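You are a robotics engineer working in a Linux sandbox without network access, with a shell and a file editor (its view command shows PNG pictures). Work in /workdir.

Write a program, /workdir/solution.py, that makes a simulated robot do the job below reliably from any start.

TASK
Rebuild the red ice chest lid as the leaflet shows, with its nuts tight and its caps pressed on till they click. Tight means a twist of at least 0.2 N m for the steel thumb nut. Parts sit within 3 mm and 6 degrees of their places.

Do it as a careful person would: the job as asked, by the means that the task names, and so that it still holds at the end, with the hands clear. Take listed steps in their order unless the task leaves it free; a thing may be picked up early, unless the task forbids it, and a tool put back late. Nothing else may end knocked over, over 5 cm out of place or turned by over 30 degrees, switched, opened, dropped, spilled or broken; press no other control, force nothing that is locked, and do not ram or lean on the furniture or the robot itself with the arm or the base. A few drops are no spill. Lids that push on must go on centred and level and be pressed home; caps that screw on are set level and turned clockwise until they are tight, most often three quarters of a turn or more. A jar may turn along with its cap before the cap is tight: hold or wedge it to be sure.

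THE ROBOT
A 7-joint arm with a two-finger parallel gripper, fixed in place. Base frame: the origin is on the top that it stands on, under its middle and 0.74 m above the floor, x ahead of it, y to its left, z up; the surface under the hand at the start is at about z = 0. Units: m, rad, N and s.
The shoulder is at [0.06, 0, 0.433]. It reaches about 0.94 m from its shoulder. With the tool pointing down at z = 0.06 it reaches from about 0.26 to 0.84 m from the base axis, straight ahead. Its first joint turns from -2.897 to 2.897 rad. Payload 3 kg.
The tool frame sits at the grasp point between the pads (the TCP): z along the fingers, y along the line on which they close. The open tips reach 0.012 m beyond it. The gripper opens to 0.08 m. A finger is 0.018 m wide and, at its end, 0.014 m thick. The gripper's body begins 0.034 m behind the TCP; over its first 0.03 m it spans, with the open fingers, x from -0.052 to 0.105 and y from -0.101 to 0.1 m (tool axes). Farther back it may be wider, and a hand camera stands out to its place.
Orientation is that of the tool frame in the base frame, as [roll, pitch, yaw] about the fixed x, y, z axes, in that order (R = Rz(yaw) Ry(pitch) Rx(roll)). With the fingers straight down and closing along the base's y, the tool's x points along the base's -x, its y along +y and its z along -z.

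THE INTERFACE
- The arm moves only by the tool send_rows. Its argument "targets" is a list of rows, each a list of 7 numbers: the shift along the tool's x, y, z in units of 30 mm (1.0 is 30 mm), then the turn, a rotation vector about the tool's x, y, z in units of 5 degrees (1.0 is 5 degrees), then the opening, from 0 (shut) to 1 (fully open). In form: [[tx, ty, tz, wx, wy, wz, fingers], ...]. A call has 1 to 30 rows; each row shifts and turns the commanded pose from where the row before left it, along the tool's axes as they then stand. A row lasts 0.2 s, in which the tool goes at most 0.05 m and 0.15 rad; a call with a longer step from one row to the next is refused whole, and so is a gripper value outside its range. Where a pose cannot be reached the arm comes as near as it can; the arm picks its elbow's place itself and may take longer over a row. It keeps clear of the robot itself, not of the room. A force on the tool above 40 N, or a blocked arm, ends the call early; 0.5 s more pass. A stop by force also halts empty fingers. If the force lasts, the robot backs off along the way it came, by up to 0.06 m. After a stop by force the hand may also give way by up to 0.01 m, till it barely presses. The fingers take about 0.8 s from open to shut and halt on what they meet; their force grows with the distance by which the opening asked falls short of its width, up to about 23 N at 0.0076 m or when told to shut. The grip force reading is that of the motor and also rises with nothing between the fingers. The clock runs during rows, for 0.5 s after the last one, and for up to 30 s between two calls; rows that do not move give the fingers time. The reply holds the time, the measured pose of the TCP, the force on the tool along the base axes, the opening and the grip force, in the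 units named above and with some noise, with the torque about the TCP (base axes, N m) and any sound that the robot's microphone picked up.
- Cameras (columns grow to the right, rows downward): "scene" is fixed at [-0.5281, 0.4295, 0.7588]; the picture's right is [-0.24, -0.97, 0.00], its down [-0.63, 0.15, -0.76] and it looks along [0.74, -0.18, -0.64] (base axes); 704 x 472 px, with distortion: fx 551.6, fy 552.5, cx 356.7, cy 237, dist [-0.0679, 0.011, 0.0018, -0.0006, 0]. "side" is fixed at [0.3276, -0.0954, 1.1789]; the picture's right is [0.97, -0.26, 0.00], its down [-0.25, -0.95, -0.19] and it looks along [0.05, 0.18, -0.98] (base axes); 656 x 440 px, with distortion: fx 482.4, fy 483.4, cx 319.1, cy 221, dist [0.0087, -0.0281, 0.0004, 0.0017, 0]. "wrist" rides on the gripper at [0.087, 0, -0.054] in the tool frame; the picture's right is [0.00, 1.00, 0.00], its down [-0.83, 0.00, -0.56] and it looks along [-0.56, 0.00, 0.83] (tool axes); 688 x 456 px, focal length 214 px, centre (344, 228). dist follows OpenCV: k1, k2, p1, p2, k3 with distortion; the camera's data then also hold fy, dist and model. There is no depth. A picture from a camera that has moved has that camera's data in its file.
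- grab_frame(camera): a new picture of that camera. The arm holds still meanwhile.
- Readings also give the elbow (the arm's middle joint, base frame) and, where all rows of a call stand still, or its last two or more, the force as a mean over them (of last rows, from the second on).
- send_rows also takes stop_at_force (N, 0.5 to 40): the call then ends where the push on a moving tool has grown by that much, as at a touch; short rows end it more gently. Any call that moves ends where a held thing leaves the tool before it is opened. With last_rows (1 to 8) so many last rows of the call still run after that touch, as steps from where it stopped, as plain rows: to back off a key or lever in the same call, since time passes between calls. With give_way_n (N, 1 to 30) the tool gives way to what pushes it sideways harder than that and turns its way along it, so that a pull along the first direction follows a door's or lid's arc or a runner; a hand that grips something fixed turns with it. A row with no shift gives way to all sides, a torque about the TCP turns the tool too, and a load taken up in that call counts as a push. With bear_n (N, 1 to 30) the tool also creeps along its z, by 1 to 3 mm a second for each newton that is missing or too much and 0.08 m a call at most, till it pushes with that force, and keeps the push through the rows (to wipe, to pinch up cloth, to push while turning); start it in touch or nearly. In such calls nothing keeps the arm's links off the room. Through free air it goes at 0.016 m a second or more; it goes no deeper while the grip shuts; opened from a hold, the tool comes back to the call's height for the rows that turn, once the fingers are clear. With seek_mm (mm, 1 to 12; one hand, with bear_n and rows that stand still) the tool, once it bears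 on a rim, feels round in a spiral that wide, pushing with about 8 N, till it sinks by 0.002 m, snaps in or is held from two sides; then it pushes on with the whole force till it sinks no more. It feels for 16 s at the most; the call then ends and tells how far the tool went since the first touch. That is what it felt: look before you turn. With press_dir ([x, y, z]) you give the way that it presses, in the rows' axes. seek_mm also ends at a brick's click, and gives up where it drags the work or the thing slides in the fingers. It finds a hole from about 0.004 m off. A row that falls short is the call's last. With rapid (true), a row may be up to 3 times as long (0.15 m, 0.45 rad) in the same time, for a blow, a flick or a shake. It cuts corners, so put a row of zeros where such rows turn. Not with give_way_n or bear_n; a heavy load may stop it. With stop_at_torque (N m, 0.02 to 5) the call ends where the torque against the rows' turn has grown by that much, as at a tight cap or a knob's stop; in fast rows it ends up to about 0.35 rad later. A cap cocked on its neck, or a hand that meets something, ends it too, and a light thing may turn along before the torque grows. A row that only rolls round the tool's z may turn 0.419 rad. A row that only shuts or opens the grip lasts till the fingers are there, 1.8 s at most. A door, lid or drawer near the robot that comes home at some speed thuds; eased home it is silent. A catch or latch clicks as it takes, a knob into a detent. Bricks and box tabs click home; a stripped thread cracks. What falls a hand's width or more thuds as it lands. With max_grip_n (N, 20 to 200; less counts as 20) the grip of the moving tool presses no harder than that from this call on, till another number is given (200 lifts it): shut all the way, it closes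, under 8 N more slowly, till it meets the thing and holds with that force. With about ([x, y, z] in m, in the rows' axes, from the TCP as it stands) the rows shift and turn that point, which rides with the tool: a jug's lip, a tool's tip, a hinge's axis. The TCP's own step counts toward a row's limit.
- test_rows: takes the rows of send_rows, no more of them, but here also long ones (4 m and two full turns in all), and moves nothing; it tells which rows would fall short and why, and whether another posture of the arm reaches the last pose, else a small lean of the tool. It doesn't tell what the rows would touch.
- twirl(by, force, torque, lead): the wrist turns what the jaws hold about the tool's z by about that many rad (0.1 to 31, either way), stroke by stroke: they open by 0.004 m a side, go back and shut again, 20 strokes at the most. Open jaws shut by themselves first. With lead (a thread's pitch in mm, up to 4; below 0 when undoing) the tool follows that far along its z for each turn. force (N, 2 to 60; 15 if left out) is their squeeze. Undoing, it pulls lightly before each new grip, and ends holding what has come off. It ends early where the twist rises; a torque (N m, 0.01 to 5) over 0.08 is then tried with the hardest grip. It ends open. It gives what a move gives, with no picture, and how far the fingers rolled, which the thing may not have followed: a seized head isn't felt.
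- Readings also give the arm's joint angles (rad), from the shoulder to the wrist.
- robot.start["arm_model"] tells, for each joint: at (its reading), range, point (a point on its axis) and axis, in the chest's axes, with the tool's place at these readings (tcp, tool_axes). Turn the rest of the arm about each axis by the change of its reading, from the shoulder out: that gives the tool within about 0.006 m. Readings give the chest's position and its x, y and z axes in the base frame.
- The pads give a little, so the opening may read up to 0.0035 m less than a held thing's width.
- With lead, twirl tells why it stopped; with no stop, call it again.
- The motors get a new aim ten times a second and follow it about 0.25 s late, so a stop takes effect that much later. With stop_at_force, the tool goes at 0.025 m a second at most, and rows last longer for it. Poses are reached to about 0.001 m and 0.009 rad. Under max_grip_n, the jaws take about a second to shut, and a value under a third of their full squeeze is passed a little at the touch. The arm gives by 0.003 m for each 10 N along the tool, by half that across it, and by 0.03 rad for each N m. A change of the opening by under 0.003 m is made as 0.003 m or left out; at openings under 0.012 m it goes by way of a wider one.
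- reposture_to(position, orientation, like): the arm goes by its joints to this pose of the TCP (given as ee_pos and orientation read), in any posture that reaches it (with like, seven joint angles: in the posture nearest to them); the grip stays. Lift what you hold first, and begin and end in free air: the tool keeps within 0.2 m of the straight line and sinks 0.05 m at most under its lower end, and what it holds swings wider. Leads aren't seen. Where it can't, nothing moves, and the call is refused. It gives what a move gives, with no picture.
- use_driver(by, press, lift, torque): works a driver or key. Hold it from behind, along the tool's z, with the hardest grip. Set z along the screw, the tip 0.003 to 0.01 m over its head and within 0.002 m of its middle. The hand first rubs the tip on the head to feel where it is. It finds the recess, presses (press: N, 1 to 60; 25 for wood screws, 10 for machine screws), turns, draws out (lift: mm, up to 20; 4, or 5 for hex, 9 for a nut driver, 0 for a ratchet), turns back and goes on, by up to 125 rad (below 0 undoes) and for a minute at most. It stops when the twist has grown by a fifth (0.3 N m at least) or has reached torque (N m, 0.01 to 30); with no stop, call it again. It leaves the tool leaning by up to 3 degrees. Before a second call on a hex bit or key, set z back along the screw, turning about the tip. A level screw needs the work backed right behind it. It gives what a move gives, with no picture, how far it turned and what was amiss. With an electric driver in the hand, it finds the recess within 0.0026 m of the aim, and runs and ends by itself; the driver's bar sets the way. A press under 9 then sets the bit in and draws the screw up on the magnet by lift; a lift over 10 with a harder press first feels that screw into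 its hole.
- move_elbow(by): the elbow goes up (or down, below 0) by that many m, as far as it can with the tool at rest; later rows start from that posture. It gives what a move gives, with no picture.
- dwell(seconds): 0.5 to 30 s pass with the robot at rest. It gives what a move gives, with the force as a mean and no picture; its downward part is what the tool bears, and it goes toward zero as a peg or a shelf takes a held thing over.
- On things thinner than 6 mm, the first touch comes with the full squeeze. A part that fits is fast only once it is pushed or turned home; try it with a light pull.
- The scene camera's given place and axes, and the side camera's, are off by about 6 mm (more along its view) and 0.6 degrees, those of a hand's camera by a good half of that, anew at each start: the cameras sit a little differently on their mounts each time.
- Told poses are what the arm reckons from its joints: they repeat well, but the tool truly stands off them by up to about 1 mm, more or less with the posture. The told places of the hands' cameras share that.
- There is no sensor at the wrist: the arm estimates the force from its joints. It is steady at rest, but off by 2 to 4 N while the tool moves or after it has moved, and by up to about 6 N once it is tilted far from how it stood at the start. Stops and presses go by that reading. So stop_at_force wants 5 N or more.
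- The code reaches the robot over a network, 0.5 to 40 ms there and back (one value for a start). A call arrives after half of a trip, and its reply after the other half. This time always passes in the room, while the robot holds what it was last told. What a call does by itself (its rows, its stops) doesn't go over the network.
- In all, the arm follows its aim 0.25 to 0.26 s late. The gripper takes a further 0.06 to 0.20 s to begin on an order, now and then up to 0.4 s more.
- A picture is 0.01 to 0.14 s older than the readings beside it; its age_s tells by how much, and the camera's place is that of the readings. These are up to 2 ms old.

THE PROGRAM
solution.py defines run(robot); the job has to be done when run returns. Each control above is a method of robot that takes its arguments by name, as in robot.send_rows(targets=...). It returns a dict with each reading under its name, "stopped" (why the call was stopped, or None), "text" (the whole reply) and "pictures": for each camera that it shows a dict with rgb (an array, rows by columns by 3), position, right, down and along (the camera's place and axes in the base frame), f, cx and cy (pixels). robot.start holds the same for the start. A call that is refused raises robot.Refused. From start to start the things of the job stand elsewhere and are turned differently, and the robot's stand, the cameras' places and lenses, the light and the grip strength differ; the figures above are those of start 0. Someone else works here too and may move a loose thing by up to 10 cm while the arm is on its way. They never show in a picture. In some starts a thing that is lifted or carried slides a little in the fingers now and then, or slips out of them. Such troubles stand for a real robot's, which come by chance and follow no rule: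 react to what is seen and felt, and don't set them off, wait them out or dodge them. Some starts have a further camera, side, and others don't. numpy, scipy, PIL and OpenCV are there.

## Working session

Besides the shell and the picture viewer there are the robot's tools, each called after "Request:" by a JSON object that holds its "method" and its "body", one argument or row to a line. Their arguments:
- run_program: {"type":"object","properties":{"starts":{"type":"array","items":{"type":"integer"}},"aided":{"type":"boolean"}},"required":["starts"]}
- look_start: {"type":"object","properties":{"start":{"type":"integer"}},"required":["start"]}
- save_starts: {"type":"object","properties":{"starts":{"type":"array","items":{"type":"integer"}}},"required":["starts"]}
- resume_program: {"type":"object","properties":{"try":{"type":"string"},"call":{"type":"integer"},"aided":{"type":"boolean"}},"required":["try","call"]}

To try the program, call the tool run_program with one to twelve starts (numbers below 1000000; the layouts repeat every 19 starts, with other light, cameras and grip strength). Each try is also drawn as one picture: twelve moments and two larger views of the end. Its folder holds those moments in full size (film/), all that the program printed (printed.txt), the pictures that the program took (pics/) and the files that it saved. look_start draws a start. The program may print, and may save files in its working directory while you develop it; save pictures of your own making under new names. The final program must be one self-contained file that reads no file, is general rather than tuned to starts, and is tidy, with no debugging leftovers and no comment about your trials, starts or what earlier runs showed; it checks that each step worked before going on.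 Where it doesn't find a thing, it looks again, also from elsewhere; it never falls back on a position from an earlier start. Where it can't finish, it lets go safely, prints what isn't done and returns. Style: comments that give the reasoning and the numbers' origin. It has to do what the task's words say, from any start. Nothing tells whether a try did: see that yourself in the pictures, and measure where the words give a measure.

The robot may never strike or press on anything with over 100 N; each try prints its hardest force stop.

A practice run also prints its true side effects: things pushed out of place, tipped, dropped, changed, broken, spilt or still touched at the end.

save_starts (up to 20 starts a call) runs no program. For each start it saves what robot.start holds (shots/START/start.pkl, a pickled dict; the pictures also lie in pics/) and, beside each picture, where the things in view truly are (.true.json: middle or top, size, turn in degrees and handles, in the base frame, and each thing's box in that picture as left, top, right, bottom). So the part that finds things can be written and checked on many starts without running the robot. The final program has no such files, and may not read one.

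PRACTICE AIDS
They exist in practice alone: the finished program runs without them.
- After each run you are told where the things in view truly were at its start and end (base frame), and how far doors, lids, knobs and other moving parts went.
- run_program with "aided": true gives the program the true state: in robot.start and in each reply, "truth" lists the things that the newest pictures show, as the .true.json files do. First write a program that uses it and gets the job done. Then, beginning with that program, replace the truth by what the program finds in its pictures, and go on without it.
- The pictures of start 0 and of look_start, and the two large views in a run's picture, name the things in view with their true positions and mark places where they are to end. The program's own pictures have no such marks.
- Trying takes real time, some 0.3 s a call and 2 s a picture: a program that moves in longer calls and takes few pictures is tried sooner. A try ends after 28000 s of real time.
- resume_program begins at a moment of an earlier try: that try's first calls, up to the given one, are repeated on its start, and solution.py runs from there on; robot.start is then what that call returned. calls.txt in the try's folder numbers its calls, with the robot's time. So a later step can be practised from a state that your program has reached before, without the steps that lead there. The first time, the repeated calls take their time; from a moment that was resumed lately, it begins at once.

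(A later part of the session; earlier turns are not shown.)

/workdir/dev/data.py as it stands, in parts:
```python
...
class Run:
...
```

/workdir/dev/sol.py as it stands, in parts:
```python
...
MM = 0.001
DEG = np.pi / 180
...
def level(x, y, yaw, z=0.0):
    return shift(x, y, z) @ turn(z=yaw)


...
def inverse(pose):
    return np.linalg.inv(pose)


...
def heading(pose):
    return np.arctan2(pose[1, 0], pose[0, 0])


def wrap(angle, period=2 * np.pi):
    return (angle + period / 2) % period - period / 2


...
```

View /tmp/a.png

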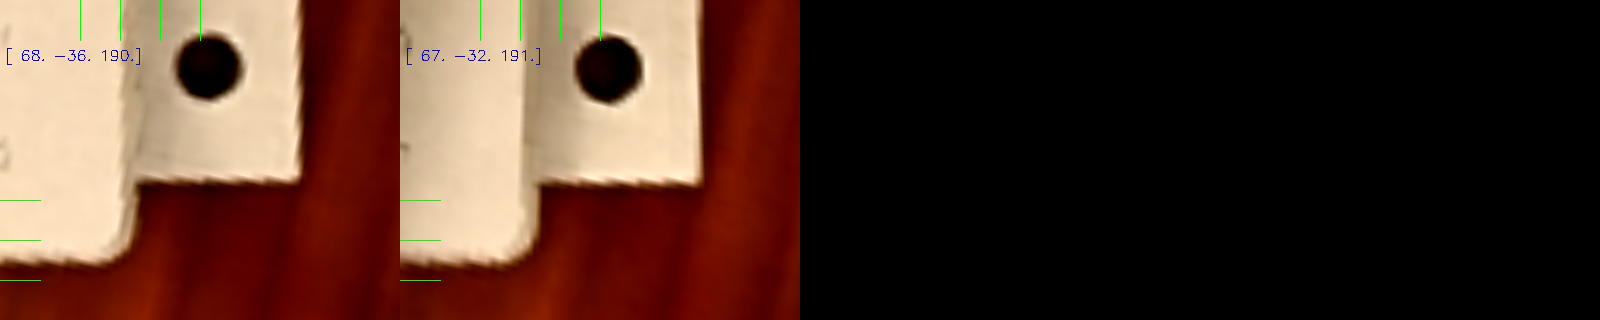

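```bash
cd /workdir; grep -n "===== liner" runs/017_start46/log.txt runs/017_start42/log.txt; awk '/===== liner/{f=1} f&&c++<32' runs/017_start46/log.txt | sed -E 's/(-?[0-9]+\.[0-9]{4})[0-9]+/\1/g' | cut -c1-330; awk '/===== liner/{f=1} f&&c++<30' runs/017_start42/log.txt | sed -E 's/(-?[0-9]+\.[0-9]{4})[0-9]+/\1/g' | cut -c1-330 | tail -18
```

```text
runs/017_start46/log.txt:670:# ===== liner 78
runs/017_start42/log.txt:912:# ===== liner 174
# ===== liner 78
501 t811 send_rows [0.0, 0.0, 0.0, 0.0, 0.0, 0.0, 31.4, 1] -> [0.3479, -0.0891, 0.111] F [2.17, -0.11, -2.11] T [0.09, 0.27, -0.06] op 0.0317 0.1 
502 t814 reposture_to [0.236, 0.199, 0.103] -> [0.2365, 0.1987, 0.1037] F [2.2, -1.5, -1.1] T [0.13, 0.28, -0.08] op 0.0317 0.0 q [0.52, 0.39, 0.01, 2.75, -1.88, 0.0, -1.57] 
503 grab_frame pic 86
# inspect liner {('liner', 0): (0.88, 130)} [-2.01 -2.55  0.  ]
504 t815 send_rows [-3.2, 0.2, 50.0, 0.0, 0.0, -1.0, 31.4, 3] -> [0.2343, 0.1964, 0.0534] F [1.5, -3.3, -0.3] T [0.35, 0.21, 0.0] op 0.0317 0.0 
505 t817 send_rows [0.0, -0.0, 25.0, 0.0, 0.0, 0.0, 31.4, 1] 6 -> [0.2341, 0.1962, 0.0286] F [3.3, -0.9, -0.1] T [0.06, 0.38, 0.08] op 0.0317 0.1 
506 t818 send_rows [0.0, 0.0, 0.0, 0.0, 0.0, 0.0, 0.0, 1] -> [0.2341, 0.1962, 0.0286] F [2.88, -1.02, -0.59] T [-0.12, 0.46, 0.12] op 0.0177 22.7 
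507 grab_frame pic 87
508 t819 send_rows [0.0, 0.0, -54.0, 0.0, 0.0, 0.0, 0.0, 3] -> [0.2346, 0.1965, 0.0824] F [1.6, -1.2, -0.7] T [0.14, 0.1, -0.05] op 0.0177 21.7 
   inhand [ 0.5 -0.  -0.7] yaw 0.3 tilt 0
509 t823 reposture_to [0.411, 0.226, 0.369] -> [0.4115, 0.2256, 0.3699] F [1.2, -0.6, -2.2] T [0.0, -0.11, 0.17] op 0.0177 22.1 q [1.04, -0.44, -0.32, 2.79, -1.45, 0.78, -1.9] 
   inhand [1.1 0.3 0.1] yaw 1.1 tilt 50
510 t826 reposture_to [0.235, 0.197, 0.383] -> [0.2341, 0.1968, 0.3826] F [2.5, -1.1, -2.8] T [0.16, 0.39, 0.0] op 0.0177 22.1 q [1.75, -1.33, -0.84, 2.9, -0.82, 1.5, -2.42] 
   inhand [ 1.4 -0.2  0.5] yaw 0.4 tilt 2
511 t828 reposture_to [0.376, 0.146, 0.323] -> [0.3765, 0.1468, 0.3225] F [1.6, -3.3, -0.5] T [0.08, 0.33, 0.02] op 0.0177 22.0 q [0.84, -0.5, -0.43, 2.85, -0.42, 0.75, -2.42] 
   inhand [ 0.5  0.2 -0.5] yaw -0.5 tilt 7
512 t830 reposture_to [0.403, -0.036, 0.105] -> [0.4031, -0.036, 0.1046] F [0.2, -1.1, -0.4] T [0.1, 0.11, -0.05] op 0.0177 21.9 q [-0.1, 0.37, -0.01, 2.82, -0.02, -0.04, -2.43] 
   inhand [ 1.2  0.  -0.5] yaw 0.1 tilt 2
513 grab_frame pic 88
# shell 0.0 0 [0. 0. 0. 0.] [ 1.5   1.5   0.5  12.22]
514 t831 send_rows [-0.1, 0.0, 29.0, -0.0, 0.0, 0.0, 0.0, 2] -> [0.4039, -0.0359, 0.0753] F [2.6, -1.7, -1.6] T [0.13, 0.14, 0.04] op 0.0177 22.0 
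   inhand [ 1.5 -0.  -0.8] yaw 0.0 tilt 2
515 t832 send_rows [-0.1, 0.0, 22.5, 0.0, 0.0, 0.0, 0.0, 8] 6 -> [0.4032, -0.0352, 0.0669] F [0.2, 1.3, -2.0] T [-0.03, 0.19, -0.12] op 0.0177 21.9 <<stopped in row 5: the force on the tool changed by as much as was asked; the commanded pose now lies on the row's line, as far along as the tool got>>
   inhand [ 1.1 -0.  -0.2] yaw 0.0 tilt 0
# down [-0.27  0.91 12.3 ] [ 0.02 -0.17 -0.18]
516 t843 send_rows [0.0, 0.0, 0.0, 0.0, 0.0, 0.0, 0.0, 5] 10 3 [-0.0, 0.0, 1.0] -> [0.4003, -0.0336, 0.0543] F [1.21, -1.13, 4.51] T [-0.15, 0.06, -0.06] op 0.0177 22.2 <<the tool went since the first touch: [-0.0027, 0.0017, -0.0002] | stopped in row 5: it sank and bears again, or is held from two sides; the commanded pose is n
   inhand [ 1.4  0.5 -0.8] yaw -0.0 tilt 0
# felt [-3.17  2.51 -0.3 ]
517 t844 send_rows [0.0, 0.0, 0.0, 0.0, 0.0, 0.0, 23.4, 1] -> [0.4002, -0.0336, 0.0543] F [1.68, -0.65, 0.45] T [-0.06, 0.26, 0.01] op 0.0237 0.1 
   inhand [ 1.5  0.4 -0.8] yaw -0.1 tilt 0
518 t844 send_rows [-0.0, 0.0, -20.0, 0.0, 0.0, 0.0, 23.4, 1] -> [0.4007, -0.0336, 0.0741] F [3.2, -2.4, -0.8] T [0.11, 0.4, -0.08] op 0.0237 0.1 
   inhand [ 1.2  0.1 -0.4] yaw -0.1 tilt 0
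716 t1210 reposture_to [0.393, -0.259, 0.104] -> [0.3932, -0.2595, 0.1037] F [-0.3, -0.2, -1.0] T [0.16, 0.14, 0.1] op 0.0176 31.0 q [-0.65, 0.44, -0.0, 2.59, -0.0, 0.11, -0.64] <<stops so far: 1, the hardest at 40 N>>
   inhand [ 1.1 -0.5  0. ] yaw -0.1 tilt 0
717 grab_frame pic 175
# shell 0.0 0 [0. 0. 0. 0.] [ 1.5   1.5   0.5  12.22]
718 t1212 send_rows [-0.0, -0.0, 29.0, 0.0, 0.0, -0.0, 0.0, 2] -> [0.3928, -0.2589, 0.0748] F [0.1, 0.6, -2.6] T [0.01, -0.04, 0.18] op 0.0176 30.7 <<stops so far: 1, the hardest at 40 N>>
   inhand [ 1.7 -0.1  0.1] yaw -0.2 tilt 0
719 t1213 send_rows [-0.0, -0.0, 22.5, 0.0, 0.0, 0.0, 0.0, 8] 6 -> [0.3934, -0.2593, 0.0707] F [0.4, 0.8, -1.4] T [0.1, 0.11, -0.26] op 0.0176 31.6 <<stops so far: 1, the hardest at 40 N | stopped in row 4: the force on the tool changed by as much as was asked; the commanded pose now lies on the row's line, as far along as the t
   inhand [ 1.2 -0.7  0. ] yaw -0.1 tilt 0
# down [ 0.34 -0.06 16.5 ] [-0.09  0.11 -0.02]
720 t1222 send_rows [0.0, 0.0, 0.0, 0.0, 0.0, 0.0, 0.0, 5] 10 3 [-0.002, -0.002, 1.0] -> [0.39, -0.2612, 0.0654] F [-0.67, 0.9, 6.48] T [-0.08, 0.12, -0.35] op 0.0176 31.6 <<the tool went since the first touch: [-0.0031, -0.002, -0.0024] | stops so far: 1, the hardest at 40 N | stopped in row 5: it sank and bears again, or is he
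   inhand [ 0.9 -0.8 -0.3] yaw -0.0 tilt 0
# felt [-3.06 -1.96 11.2 ]
##  the liner did not go onto its pins; trying again
721 t1223 send_rows [0.0, -0.0, -50.0, 0.0, 0.0, 0.0, 0.0, 3] -> [0.3897, -0.2617, 0.1143] F [-0.6, 0.0, -2.8] T [0.03, -0.07, -0.22] op 0.0176 31.2 <<stops so far: 1, the hardest at 40 N>>
   inhand [ 1.6 -0.3 -0.4] yaw -0.0 tilt 0
722 t1227 reposture_to [0.48, 0.041, 0.128] -> [0.4793, 0.0418, 0.1284] F [-1.0, -1.5, -0.9] T [0.33, -0.29, -0.17] op 0.0176 30.6 q [0.09, 0.36, 0.01, 2.62, -0.01, 0.17, -0.42] <<stops so far: 1, the hardest at 40 N>>
   inhand [ 1.4 -0.  -0.3] yaw -0.2 tilt 0
```

```bash
cd /workdir/dev; cat > t_shell.py <<'E'
from data import *
for n in ('017_start39','017_start42','017_start46'):
    r=Run(n); last=None
    for k,p in enumerate(r.pics):
        ts=[t for t in p['truth'] or [] if t['name']=='lid shell']
        if not ts or p['shell'] is None: continue
        S=level(*ts[0]['centre'][:2],ts[0]['yaw']*DEG); d=inverse(S)@p['shell']
        row=(tuple((d[:2,3]/MM).round(1).tolist()),round(wrap(heading(d),np.pi)/DEG,2),tuple(ts[0]['centre'][:2]))
        if row!=last: print(n,k,p['held'] and p['held'][0],*row)
        last=row
E
python3 t_shell.py; grep -E "^# (shell|=====)" ../runs/017_start42/log.txt | tail -24
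```

```text
017_start39 0 None (-2.0, -4.0) 0.0 (0.39, -0.26)
017_start39 1 None (0.3, -3.3) -0.11 (0.39, -0.26)
017_start39 2 None (-0.8, 0.2) -0.14 (0.39, -0.26)
017_start39 3 None (-0.8, 0.0) 0.08 (0.39, -0.26)
017_start39 4 None (-1.0, 0.0) 0.28 (0.39, -0.26)
017_start39 8 None (-1.0, -0.1) 0.18 (0.39, -0.26)
017_start39 19 None (-0.7, 0.3) 0.1 (0.39, -0.26)
017_start39 22 None (-0.7, 0.3) 0.28 (0.39, -0.26)
017_start39 27 None (-0.8, -0.8) 0.11 (0.39, -0.261)
017_start39 30 short foam (-0.9, 0.5) -0.03 (0.39, -0.261)
017_start39 31 None (-1.0, 0.2) 0.04 (0.39, -0.261)
017_start39 34 None (-0.8, -0.0) 0.03 (0.39, -0.261)
017_start39 37 None (-1.1, -0.2) 0.12 (0.39, -0.261)
017_start39 40 hinge (-1.2, 0.1) 0.08 (0.39, -0.261)
017_start39 41 None (-0.7, 0.9) 0.06 (0.39, -0.261)
017_start39 42 None (-0.8, 1.0) 0.23 (0.39, -0.261)
017_start39 45 None (-1.2, -0.4) 0.1 (0.39, -0.261)
017_start39 48 latch (-1.6, -0.7) -0.01 (0.39, -0.261)
017_start39 49 None (-1.0, 1.4) 0.05 (0.391, -0.259)
017_start39 52 nut (-1.1, -0.4) 0.18 (0.391, -0.259)
017_start39 53 None (-0.4, 0.1) 0.2 (0.391, -0.259)
017_start39 54 None (-0.5, 0.4) 0.43 (0.391, -0.259)
017_start39 59 None (-0.7, -1.0) 0.46 (0.391, -0.26)
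017_start39 60 None (-0.3, 0.3) -0.1 (0.391, -0.26)
017_start39 65 None (-2.1, -0.0) 0.82 (0.39, -0.26)
017_start39 68 liner (-1.6, 0.0) 0.21 (0.39, -0.26)
017_start39 70 None (-1.6, 0.0) 0.27 (0.39, -0.26)
017_start39 73 None (-1.1, 0.2) 0.25 (0.39, -0.26)
017_start39 74 None (-1.5, 0.1) 0.25 (0.39, -0.26)
017_start39 77 None (-0.2, -0.8) -0.7 (0.391, -0.261)
017_start39 78 None (-1.1, -0.2) -0.05 (0.391, -0.261)
017_start42 0 None (2.0, 8.0) 0.0 (0.39, -0.26)
017_start42 1 None (-2.2, 1.5) -0.17 (0.39, -0.26)
017_start42 2 None (-1.4, -0.4) -0.16 (0.39, -0.26)
017_start42 3 None (-1.3, -0.7) 0.33 (0.39, -0.26)
017_start42 4 None (-1.4, -0.7) 0.44 (0.39, -0.26)
017_start42 7 None (-1.4, -0.8) 0.33 (0.39, -0.26)
017_start42 79 None (-1.3, -0.4) 0.38 (0.39, -0.26)
017_start42 81 None (-1.0, -0.3) 0.47 (0.39, -0.26)
017_start42 86 None (-0.8, -0.1) 0.48 (0.39, -0.26)
017_start42 91 None (-1.3, -0.4) 0.47 (0.39, -0.26)
017_start42 115 None (-1.0, -1.0) 0.44 (0.39, -0.26)
017_start42 120 None (-1.3, -0.7) 0.4 (0.39, -0.26)
017_start42 141 None (-1.5, -1.0) 0.24 (0.39, -0.26)
017_start42 142 None (-1.8, -0.8) 0.23 (0.39, -0.26)
017_start42 145 None (-1.0, -0.6) -0.64 (0.39, -0.26)
017_start42 146 None (-1.1, -0.3) 0.3 (0.39, -0.26)
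017_start42 149 None (-1.2, -0.7) 0.53 (0.39, -0.26)
017_start42 150 None (-1.9, -0.6) 0.39 (0.39, -0.26)
017_start42 158 None (-2.2, -0.3) 0.36 (0.39, -0.26)
017_start42 160 nut (-2.1, -0.0) 0.37 (0.39, -0.26)
017_start42 162 None (-0.6, 1.2) 1.39 (0.391, -0.259)
017_start42 163 None (-0.5, -0.2) 0.25 (0.391, -0.259)
017_start42 166 None (-2.0, -2.0) 0.19 (0.39, -0.26)
017_start42 167 None (-2.1, -1.2) 0.01 (0.39, -0.26)
017_start42 172 None (-2.2, -1.0) 0.92 (0.39, -0.26)
017_start42 175 liner (-2.9, -0.8) 0.08 (0.39, -0.26)
017_start42 176 None (-3.9, -1.8) -0.92 (0.389, -0.261)
017_start46 0 None (9.9, 2.8) 0.0 (0.403, -0.035)
017_start46 1 None (0.6, -3.0) 0.05 (0.403, -0.035)
017_start46 2 None (1.1, 0.3) -0.24 (0.403, -0.035)
017_start46 3 None (0.9, 0.3) 0.21 (0.403, -0.035)
017_start46 4 None (0.9, 0.3) 0.02 (0.403, -0.035)
017_start46 7 None (0.9, 0.2) -0.04 (0.403, -0.035)
017_start46 44 None (0.9, 0.0) -0.14 (0.403, -0.035)
017_start46 47 short foam (1.1, -0.2) -0.06 (0.403, -0.035)
017_start46 48 None (1.1, 0.2) -0.05 (0.403, -0.035)
017_start46 49 None (1.1, 0.2) -0.06 (0.403, -0.035)
017_start46 57 None (0.6, 0.3) -0.08 (0.403, -0.035)
017_start46 58 None (1.1, 0.2) -0.06 (0.403, -0.035)
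017_start46 61 None (0.5, 0.3) -0.04 (0.403, -0.035)
017_start46 62 None (0.7, 0.7) -0.03 (0.403, -0.035)
017_start46 65 None (0.0, -0.1) -0.01 (0.404, -0.036)
017_start46 68 hinge (-0.3, 0.3) -0.14 (0.404, -0.036)
017_start46 69 None (-0.5, 0.6) -0.0 (0.404, -0.036)
017_start46 70 None (-0.3, 0.2) -0.07 (0.404, -0.036)
017_start46 73 None (0.6, 0.0) -0.16 (0.404, -0.036)
017_start46 74 None (0.7, -0.3) -0.19 (0.404, -0.036)
017_start46 77 None (0.6, 1.2) 0.78 (0.403, -0.036)
017_start46 78 None (0.0, 0.6) -0.13 (0.403, -0.036)
017_start46 81 None (0.2, 1.1) -0.22 (0.403, -0.036)
017_start46 84 nut (0.5, 0.9) -0.32 (0.403, -0.036)
017_start46 85 None (0.6, 0.5) -0.34 (0.403, -0.036)
017_start46 88 liner (0.5, 0.3) -0.18 (0.403, -0.036)
017_start46 89 None (1.9, 0.3) -1.18 (0.402, -0.035)
017_start46 90 None (1.9, 0.8) -0.05 (0.402, -0.035)
017_start46 103 None (0.7, 1.0) -0.09 (0.402, -0.035)
017_start46 104 None (0.4, 0.9) -0.1 (0.402, -0.035)
017_start46 107 None (0.6, 0.6) -0.04 (0.402, -0.035)
017_start46 108 None (0.9, 0.1) -0.06 (0.402, -0.035)
017_start46 111 None (0.4, 0.3) -0.04 (0.403, -0.035)
017_start46 114 cap (0.6, 0.7) 0.11 (0.403, -0.035)
017_start46 115 None (0.0, 0.8) -0.12 (0.403, -0.035)
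# shell 0.98 161 [-0.26  0.31 -0.02 -0.75] [0.11 0.08 0.11 0.94]
# ===== long foam 124
# shell 0.91 93 [-0.21 -0.36  0.32 -2.64] [0.14 0.09 0.13 1.27]
# shell 0.94 101 [-0.3   0.25  0.37 -0.26] [0.15 0.09 0.14 1.35]
# ===== hinge 156
# shell 1.0 66 [ 0.82  0.15 -0.07  2.34] [0.18 0.29 0.27 1.95]
# shell 0.98 63 [-0.16  0.29  0.09 16.35] [0.15 0.27 0.2  2.44]
# ===== hinge 158
# shell 0.97 88 [-0.06 -0.38  0.5   3.92] [0.26 0.19 0.16 2.32]
# shell 0.96 85 [-0.77  0.15  0.54 -2.46] [0.24 0.22 0.17 2.65]
# ===== latch 161
# shell 0.95 77 [-0.29  0.27 -0.01 -0.39] [0.12 0.2  0.1  2.  ]
# shell 1.0 76 [ 0.12  0.26 -0.06  0.07] [0.12 0.22 0.12 1.94]
# ===== nut 168
# shell 0.88 67 [ 0.49  0.21 -0.25  0.36] [0.25 0.2  0.17 2.71]
# shell 1.0 61 [  0.12  -1.31  -0.33 -19.81] [0.38 0.17 0.25 3.36]
# ===== nut 170
# shell 0.94 65 [-0.52 -0.86  0.05 -1.1 ] [0.15 0.3  0.25 1.95]
# shell 0.93 87 [-0.14  0.85  0.16 -3.16] [0.14 0.17 0.17 1.44]
# ===== nut 172
# shell 1.0 76 [-0.08  0.18  0.42 -1.47] [0.13 0.18 0.21 1.43]
# shell 0.96 70 [ -0.71   0.22   0.17 -14.66] [0.57 0.13 0.17 1.65]
# ===== liner 174
# shell 0.0 0 [0. 0. 0. 0.] [ 1.5   1.5   0.5  12.22]
```

```bash
cd /workdir; grep -h -B3 twirl runs/017_start46/log.txt runs/017_start39/log.txt | sed -E 's/(-?[0-9]+\.[0-9]{4})[0-9]+/\1/g' | cut -c1-420 | head -44; grep -h twirl runs/00*/log.txt runs/01[1-5]*/log.txt 2>/dev/null | sed -E 's/(-?[0-9]+\.[0-9]{4})[0-9]+/\1/g' | cut -c1-420 | head -20
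```

```text
317 t476 send_rows [0.0, 0.0, 0.0, 0.0, 0.0, 290.0, 0.0, 13] 0.3 -> [0.3993, 0.079, 0.0552] F [0.8, -0.6, 1.4] T [-0.08, 0.35, 0.17] op 0.0237 22.1 <<stopped in row 5: the torque grew by the amount asked; the commanded pose is now the measured one>>
318 t477 send_rows [0.0, 0.0, 0.0, 0.0, 0.0, 0.0, 32.0, 1] -> [0.3993, 0.079, 0.0552] F [1.99, -0.74, -0.27] T [0.05, 0.21, 0.16] op 0.0317 0.0 
319 t478 send_rows [0.0, 0.0, 0.0, 0.0, 0.0, 59.0, 32.0, 3] -> [0.3994, 0.0789, 0.055] F [0.5, -1.5, 0.7] T [-0.14, 0.05, -0.03] op 0.0317 0.0 
320 t484 twirl 0.4 25 0.21 1.0 -> [0.399, 0.079, 0.0548] F [2.32, -1.97, -1.7] T [-0.11, 0.31, -0.11] op 0.0377 0.2 <<fingers rolled: 0.401 | strokes: 1>>
--
328 t502 send_rows [0.0, 0.0, 0.0, 0.0, 0.0, 290.0, 0.0, 13] 0.3 -> [0.3995, 0.0796, 0.0556] F [1.9, -0.9, 0.6] T [0.07, 0.2, 0.09] op 0.0239 21.9 <<stopped in row 13: the torque grew by the amount asked; the commanded pose is now the measured one>>
329 t504 send_rows [0.0, 0.0, 0.0, 0.0, 0.0, 0.0, 32.0, 1] -> [0.3995, 0.0796, 0.0556] F [2.32, -0.98, 0.35] T [0.1, 0.2, -0.01] op 0.032 0.1 
330 t506 send_rows [0.0, 0.0, 0.0, 0.0, 0.0, -118.5, 32.0, 6] -> [0.3995, 0.0802, 0.0558] F [1.7, -2.4, 0.7] T [0.11, 0.01, 0.0] op 0.032 0.0 
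331 t518 twirl 0.4 25 0.21 1.0 -> [0.3996, 0.0798, 0.0556] F [0.2, -1.89, 0.25] T [0.22, -0.01, 0.18] op 0.0377 0.0 <<fingers rolled: 0.157 | strokes: 2 | stopped: the twist at the wrist rose to the torque asked for>>
--
396 t612 send_rows [0.0, 0.0, 0.0, 0.0, 0.0, 290.0, 0.0, 13] 0.3 -> [0.5179, -0.044, 0.0559] F [1.5, -3.4, 1.5] T [0.11, 0.24, 0.13] op 0.0237 22.0 <<stopped in row 12: the torque grew by the amount asked; the commanded pose is now the measured one>>
397 t613 send_rows [0.0, 0.0, 0.0, 0.0, 0.0, 0.0, 32.0, 1] -> [0.5178, -0.044, 0.0558] F [1.12, -2.44, 1.6] T [0.18, 0.15, 0.06] op 0.0317 0.0 
398 t615 send_rows [0.0, 0.0, 0.0, 0.0, 0.0, -94.4, 32.0, 5] -> [0.5181, -0.044, 0.0561] F [0.4, -1.0, 0.1] T [-0.02, 0.21, -0.07] op 0.0317 0.2 
399 t621 twirl 0.4 25 0.21 1.0 -> [0.5173, -0.0433, 0.0557] F [0.55, 0.53, -0.58] T [-0.34, 0.07, 0.15] op 0.037 0.1 <<fingers rolled: 0.401 | strokes: 1>>
--
403 t627 send_rows [0.0, 0.0, 0.0, 0.0, 0.0, 290.0, 0.0, 13] 0.3 -> [0.5176, -0.0442, 0.056] F [1.5, -0.7, 0.8] T [-0.04, 0.44, 0.15] op 0.0239 22.2 <<stopped in row 6: the torque grew by the amount asked; the commanded pose is now the measured one>>
404 t628 send_rows [0.0, 0.0, 0.0, 0.0, 0.0, 0.0, 32.0, 1] -> [0.5176, -0.0442, 0.0559] F [1.79, -1.24, 0.31] T [-0.09, 0.31, 0.05] op 0.032 0.0 
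405 t629 send_rows [0.0, 0.0, 0.0, 0.0, 0.0, 53.0, 32.0, 3] -> [0.5176, -0.0444, 0.0562] F [-0.4, -1.9, 0.9] T [0.1, -0.02, 0.0] op 0.032 0.1 
406 t641 twirl 0.4 25 0.21 1.0 -> [0.5177, -0.0429, 0.056] F [3.1, -2.18, -1.1] T [0.02, 0.17, -0.16] op 0.0377 0.1 <<fingers rolled: 0.017 | strokes: 2 | stopped: the twist at the wrist rose to the torque asked for>>
--
469 t733 send_rows [0.0, 0.0, 0.0, 0.0, 0.0, 290.0, 0.0, 13] 0.3 -> [0.3479, -0.0889, 0.0563] F [0.3, -1.6, 1.4] T [0.18, 0.3, 0.27] op 0.0242 22.6 <<stopped in row 4: the torque grew by the amount asked; the commanded pose is now the measured one>>
470 t735 send_rows [0.0, 0.0, 0.0, 0.0, 0.0, 0.0, 32.0, 1] -> [0.3479, -0.0888, 0.0562] F [1.69, -1.71, -0.34] T [0.21, 0.21, 0.27] op 0.0322 0.0 
471 t736 send_rows [0.0, 0.0, 0.0, 0.0, 0.0, 82.8, 32.0, 4] -> [0.3476, -0.0887, 0.0563] F [0.9, -2.0, -1.6] T [0.05, 0.12, -0.01] op 0.0322 0.0 
472 t741 twirl 0.4 25 0.21 1.0 -> [0.3478, -0.089, 0.0562] F [1.84, -1.1, 1.44] T [-0.09, 0.14, -0.09] op 0.0382 0.0 <<fingers rolled: 0.401 | strokes: 1>>
--
488 t776 send_rows [0.0, 0.0, 0.0, 0.0, 0.0, 290.0, 0.0, 13] 0.3 -> [0.3473, -0.0883, 0.0574] F [1.6, -0.9, -2.3] T [0.13, 0.0, 0.05] op 0.0237 22.4 
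489 t778 send_rows [0.0, 0.0, 0.0, 0.0, 0.0, 0.0, 32.0, 1] -> [0.3473, -0.0883, 0.0574] F [1.61, -0.96, -2.11] T [0.18, 0.04, -0.14] op 0.0317 0.1 
490 t780 send_rows [0.0, 0.0, 0.0, 0.0, 0.0, -145.0, 32.0, 7] -> [0.3476, -0.0892, 0.0568] F [2.2, -0.6, 0.7] T [0.09, 0.23, -0.04] op 0.0317 0.0 
491 t793 twirl 0.4 25 0.21 1.0 -> [0.3472, -0.089, 0.0562] F [1.59, -1.38, -0.13] T [0.18, 0.24, 0.06] op 0.0377 0.0 <<fingers rolled: 0.401 | strokes: 2>>
--
495 t798 send_rows [0.0, 0.0, 0.0, 0.0, 0.0, 290.0, 0.0, 13] 0.3 -> [0.3476, -0.0886, 0.0561] F [0.6, -3.1, 1.1] T [0.01, 0.01, 0.2] op 0.0237 21.8 <<stopped in row 4: the torque grew by the amount asked; the commanded pose is now the measured one>>
496 t800 send_rows [0.0, 0.0, 0.0, 0.0, 0.0, 0.0, 32.0, 1] -> [0.3477, -0.0886, 0.0561] F [0.35, -2.94, -0.73] T [0.05, -0.03, 0.02] op 0.0317 0.2 
497 t801 send_rows [0.0, 0.0, 0.0, 0.0, 0.0, 94.2, 32.0, 5] -> [0.3479, -0.0893, 0.0559] F [2.2, -0.9, -0.9] T [0.17, 0.32, -0.05] op 0.0317 0.0 
498 t807 twirl 0.4 25 0.21 1.0 -> [0.3476, -0.0889, 0.056] F [2.81, -1.09, -1.64] T [-0.1, 0.18, -0.06] op 0.0377 0.0 <<fingers rolled: 0.401 | strokes: 1>>
--
264 t426 send_rows [0.0, 0.0, 0.0, 0.0, 0.0, 290.0, 0.0, 13] 0.3 -> [0.4764, -0.3361, 0.0557] F [-0.4, -1.3, 1.5] T [0.05, 0.27, 0.03] op 0.0237 23.9 <<stopped in row 11: the torque grew by the amount asked; the commanded pose is now the measured one>>
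265 t427 send_rows [0.0, 0.0, 0.0, 0.0, 0.0, 0.0, 32.0, 1] -> [0.4764, -0.336, 0.0557] F [1.03, -1.01, 1.07] T [0.08, 0.28, 0.05] op 0.0318 0.0 
266 t428 send_rows [0.0, 0.0, 0.0, 0.0, 0.0, -83.0, 32.0, 4] -> [0.4766, -0.336, 0.0557] F [-0.6, 0.3, 1.8] T [-0.05, 0.06, 0.07] op 0.0318 0.1 
267 t441 twirl 0.4 25 0.21 1.0 -> [0.4766, -0.3357, 0.0555] F [0.12, 0.97, 2.47] T [-0.1, 0.1, -0.03] op 0.0377 0.2 <<fingers rolled: 0.227 | strokes: 2 | stopped: the twist at the wrist rose to the torque asked for>>
--
338 t547 send_rows [0.0, 0.0, 0.0, 0.0, 0.0, 290.0, 0.0, 13] 0.3 -> [0.3065, -0.3372, 0.0554] F [-0.3, 0.1, 2.5] T [-0.06, 0.03, 0.07] op 0.0241 24.7 <<stopped in row 10: the torque grew by the amount asked; the commanded pose is now the measured one>>
339 t548 send_rows [0.0, 0.0, 0.0, 0.0, 0.0, 0.0, 32.0, 1] -> [0.3065, -0.3372, 0.0554] F [0.24, 0.16, 2.58] T [-0.09, 0.15, 0.04] op 0.0318 0.0 
340 t549 send_rows [0.0, 0.0, 0.0, 0.0, 0.0, -62.3, 32.0, 3] -> [0.3061, -0.3377, 0.0557] F [0.9, -0.3, 1.4] T [0.03, 0.18, -0.09] op 0.0318 0.1 
341 t556 twirl 0.4 25 0.21 1.0 -> [0.306, -0.3372, 0.0554] F [1.01, 1.08, 0.61] T [-0.12, 0.14, 0.02] op 0.0377 0.1 <<fingers rolled: 0.401 | strokes: 1>>
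174 twirl {'by': 12.0, 'force': 15, 'torque': 0.3, 'lead': 1.5} -> [0.3359, -0.2246, 0.0575] F [0.72, -0.3, -0.03] T [0.05, 0.0, -0.02] op 0.0378 0.0 q  
175 twirl {'by': 12.0, 'force': 15, 'torque': 0.3, 'lead': 1.5} -> [0.3359, -0.2246, 0.0563] F [0.3, -0.28, 0.51] T [0.03, -0.09, -0.07] op 0.0378 0.1 q  
176 twirl {'by': 12.0, 'force': 15, 'torque': 0.3, 'lead': 1.5} -> [0.3355, -0.2238, 0.0546] F [1.55, 0.47, -0.11] T [0.0, 0.26, 0.12] op 0.0378 0.1 q  
205 twirl {'by': 12.0, 'force': 15, 'torque': 0.3, 'lead': 1.5} -> [0.3358, -0.3945, 0.0598] F [-0.1, 0.21, 0.45] T [-0.12, -0.23, 0.01] op 0.0378 0.1 q  
206 twirl {'by': 12.0, 'force': 15, 'torque': 0.3, 'lead': 1.5} -> [0.3359, -0.395, 0.0579] F [0.24, -0.07, 0.76] T [0.1, -0.03, 0.0] op 0.0378 0.1 q  
207 twirl {'by': 12.0, 'force': 15, 'torque': 0.3, 'lead': 1.5} -> [0.3362, -0.3947, 0.055] F [0.83, 0.45, 0.67] T [-0.05, 0.05, -0.08] op 0.0378 0.1 q  
236 twirl {'by': 12.0, 'force': 15, 'torque': 0.3, 'lead': 1.5} -> [0.1822, -0.3086, 0.0591] F [0.07, -0.66, 0.81] T [0.12, 0.06, -0.15] op 0.0378 0.0 q  
237 twirl {'by': 12.0, 'force': 15, 'torque': 0.3, 'lead': 1.5} -> [0.1825, -0.309, 0.0575] F [0.75, 0.27, -0.58] T [-0.18, 0.0, -0.15] op 0.0378 0.2 q  
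238 twirl {'by': 12.0, 'force': 15, 'torque': 0.3, 'lead': 1.5} -> [0.1818, -0.3087, 0.0557] F [1.12, 1.03, -0.06] T [-0.02, 0.08, -0.2] op 0.0378 0.0 q  
1 t243 twirl 3.0 15 0.3 3.0 -> [0.3375, -0.225, 0.06] F [1.61, -0.4, 0.37] T [0.22, 0.22, -0.09] op 0.0378 0.1 <<fingers rolled: 3.002 | strokes: 2>>
2 t266 twirl 3.0 15 0.3 3.0 -> [0.3373, -0.2245, 0.0592] F [0.83, -0.51, -0.27] T [-0.09, -0.04, 0.1] op 0.0378 0.1 <<fingers rolled: 3.002 | strokes: 3>>
49 t328 twirl 1.0 25 0.2 1.0 -> [0.3384, -0.2262, 0.0505] F [-0.87, -0.78, -0.12] T [0.1, -0.06, -0.2] op 0.0378 0.1 <<fingers rolled: 0.035 | strokes: 2 | stopped: the twist at the wrist rose to the torque asked for>>
50 t336 twirl 1.0 25 0.3 1.0 -> [0.3386, -0.2262, 0.0506] F [-0.17, 0.58, -0.56] T [-0.08, -0.04, -0.06] op 0.0378 0.1 <<fingers rolled: 0.995 | strokes: 1>>
51 t349 twirl 1.0 25 0.4 1.0 -> [0.3387, -0.2266, 0.0509] F [-0.64, 0.1, 0.32] T [-0.01, -0.12, 0.0] op 0.0372 0.1 <<fingers rolled: 0.995 | strokes: 1>>
52 t362 twirl 1.0 25 0.6 1.0 -> [0.3381, -0.2267, 0.0506] F [1.25, -0.35, 0.32] T [0.11, 0.12, -0.06] op 0.0384 0.1 <<fingers rolled: 0.995 | strokes: 1>>
```

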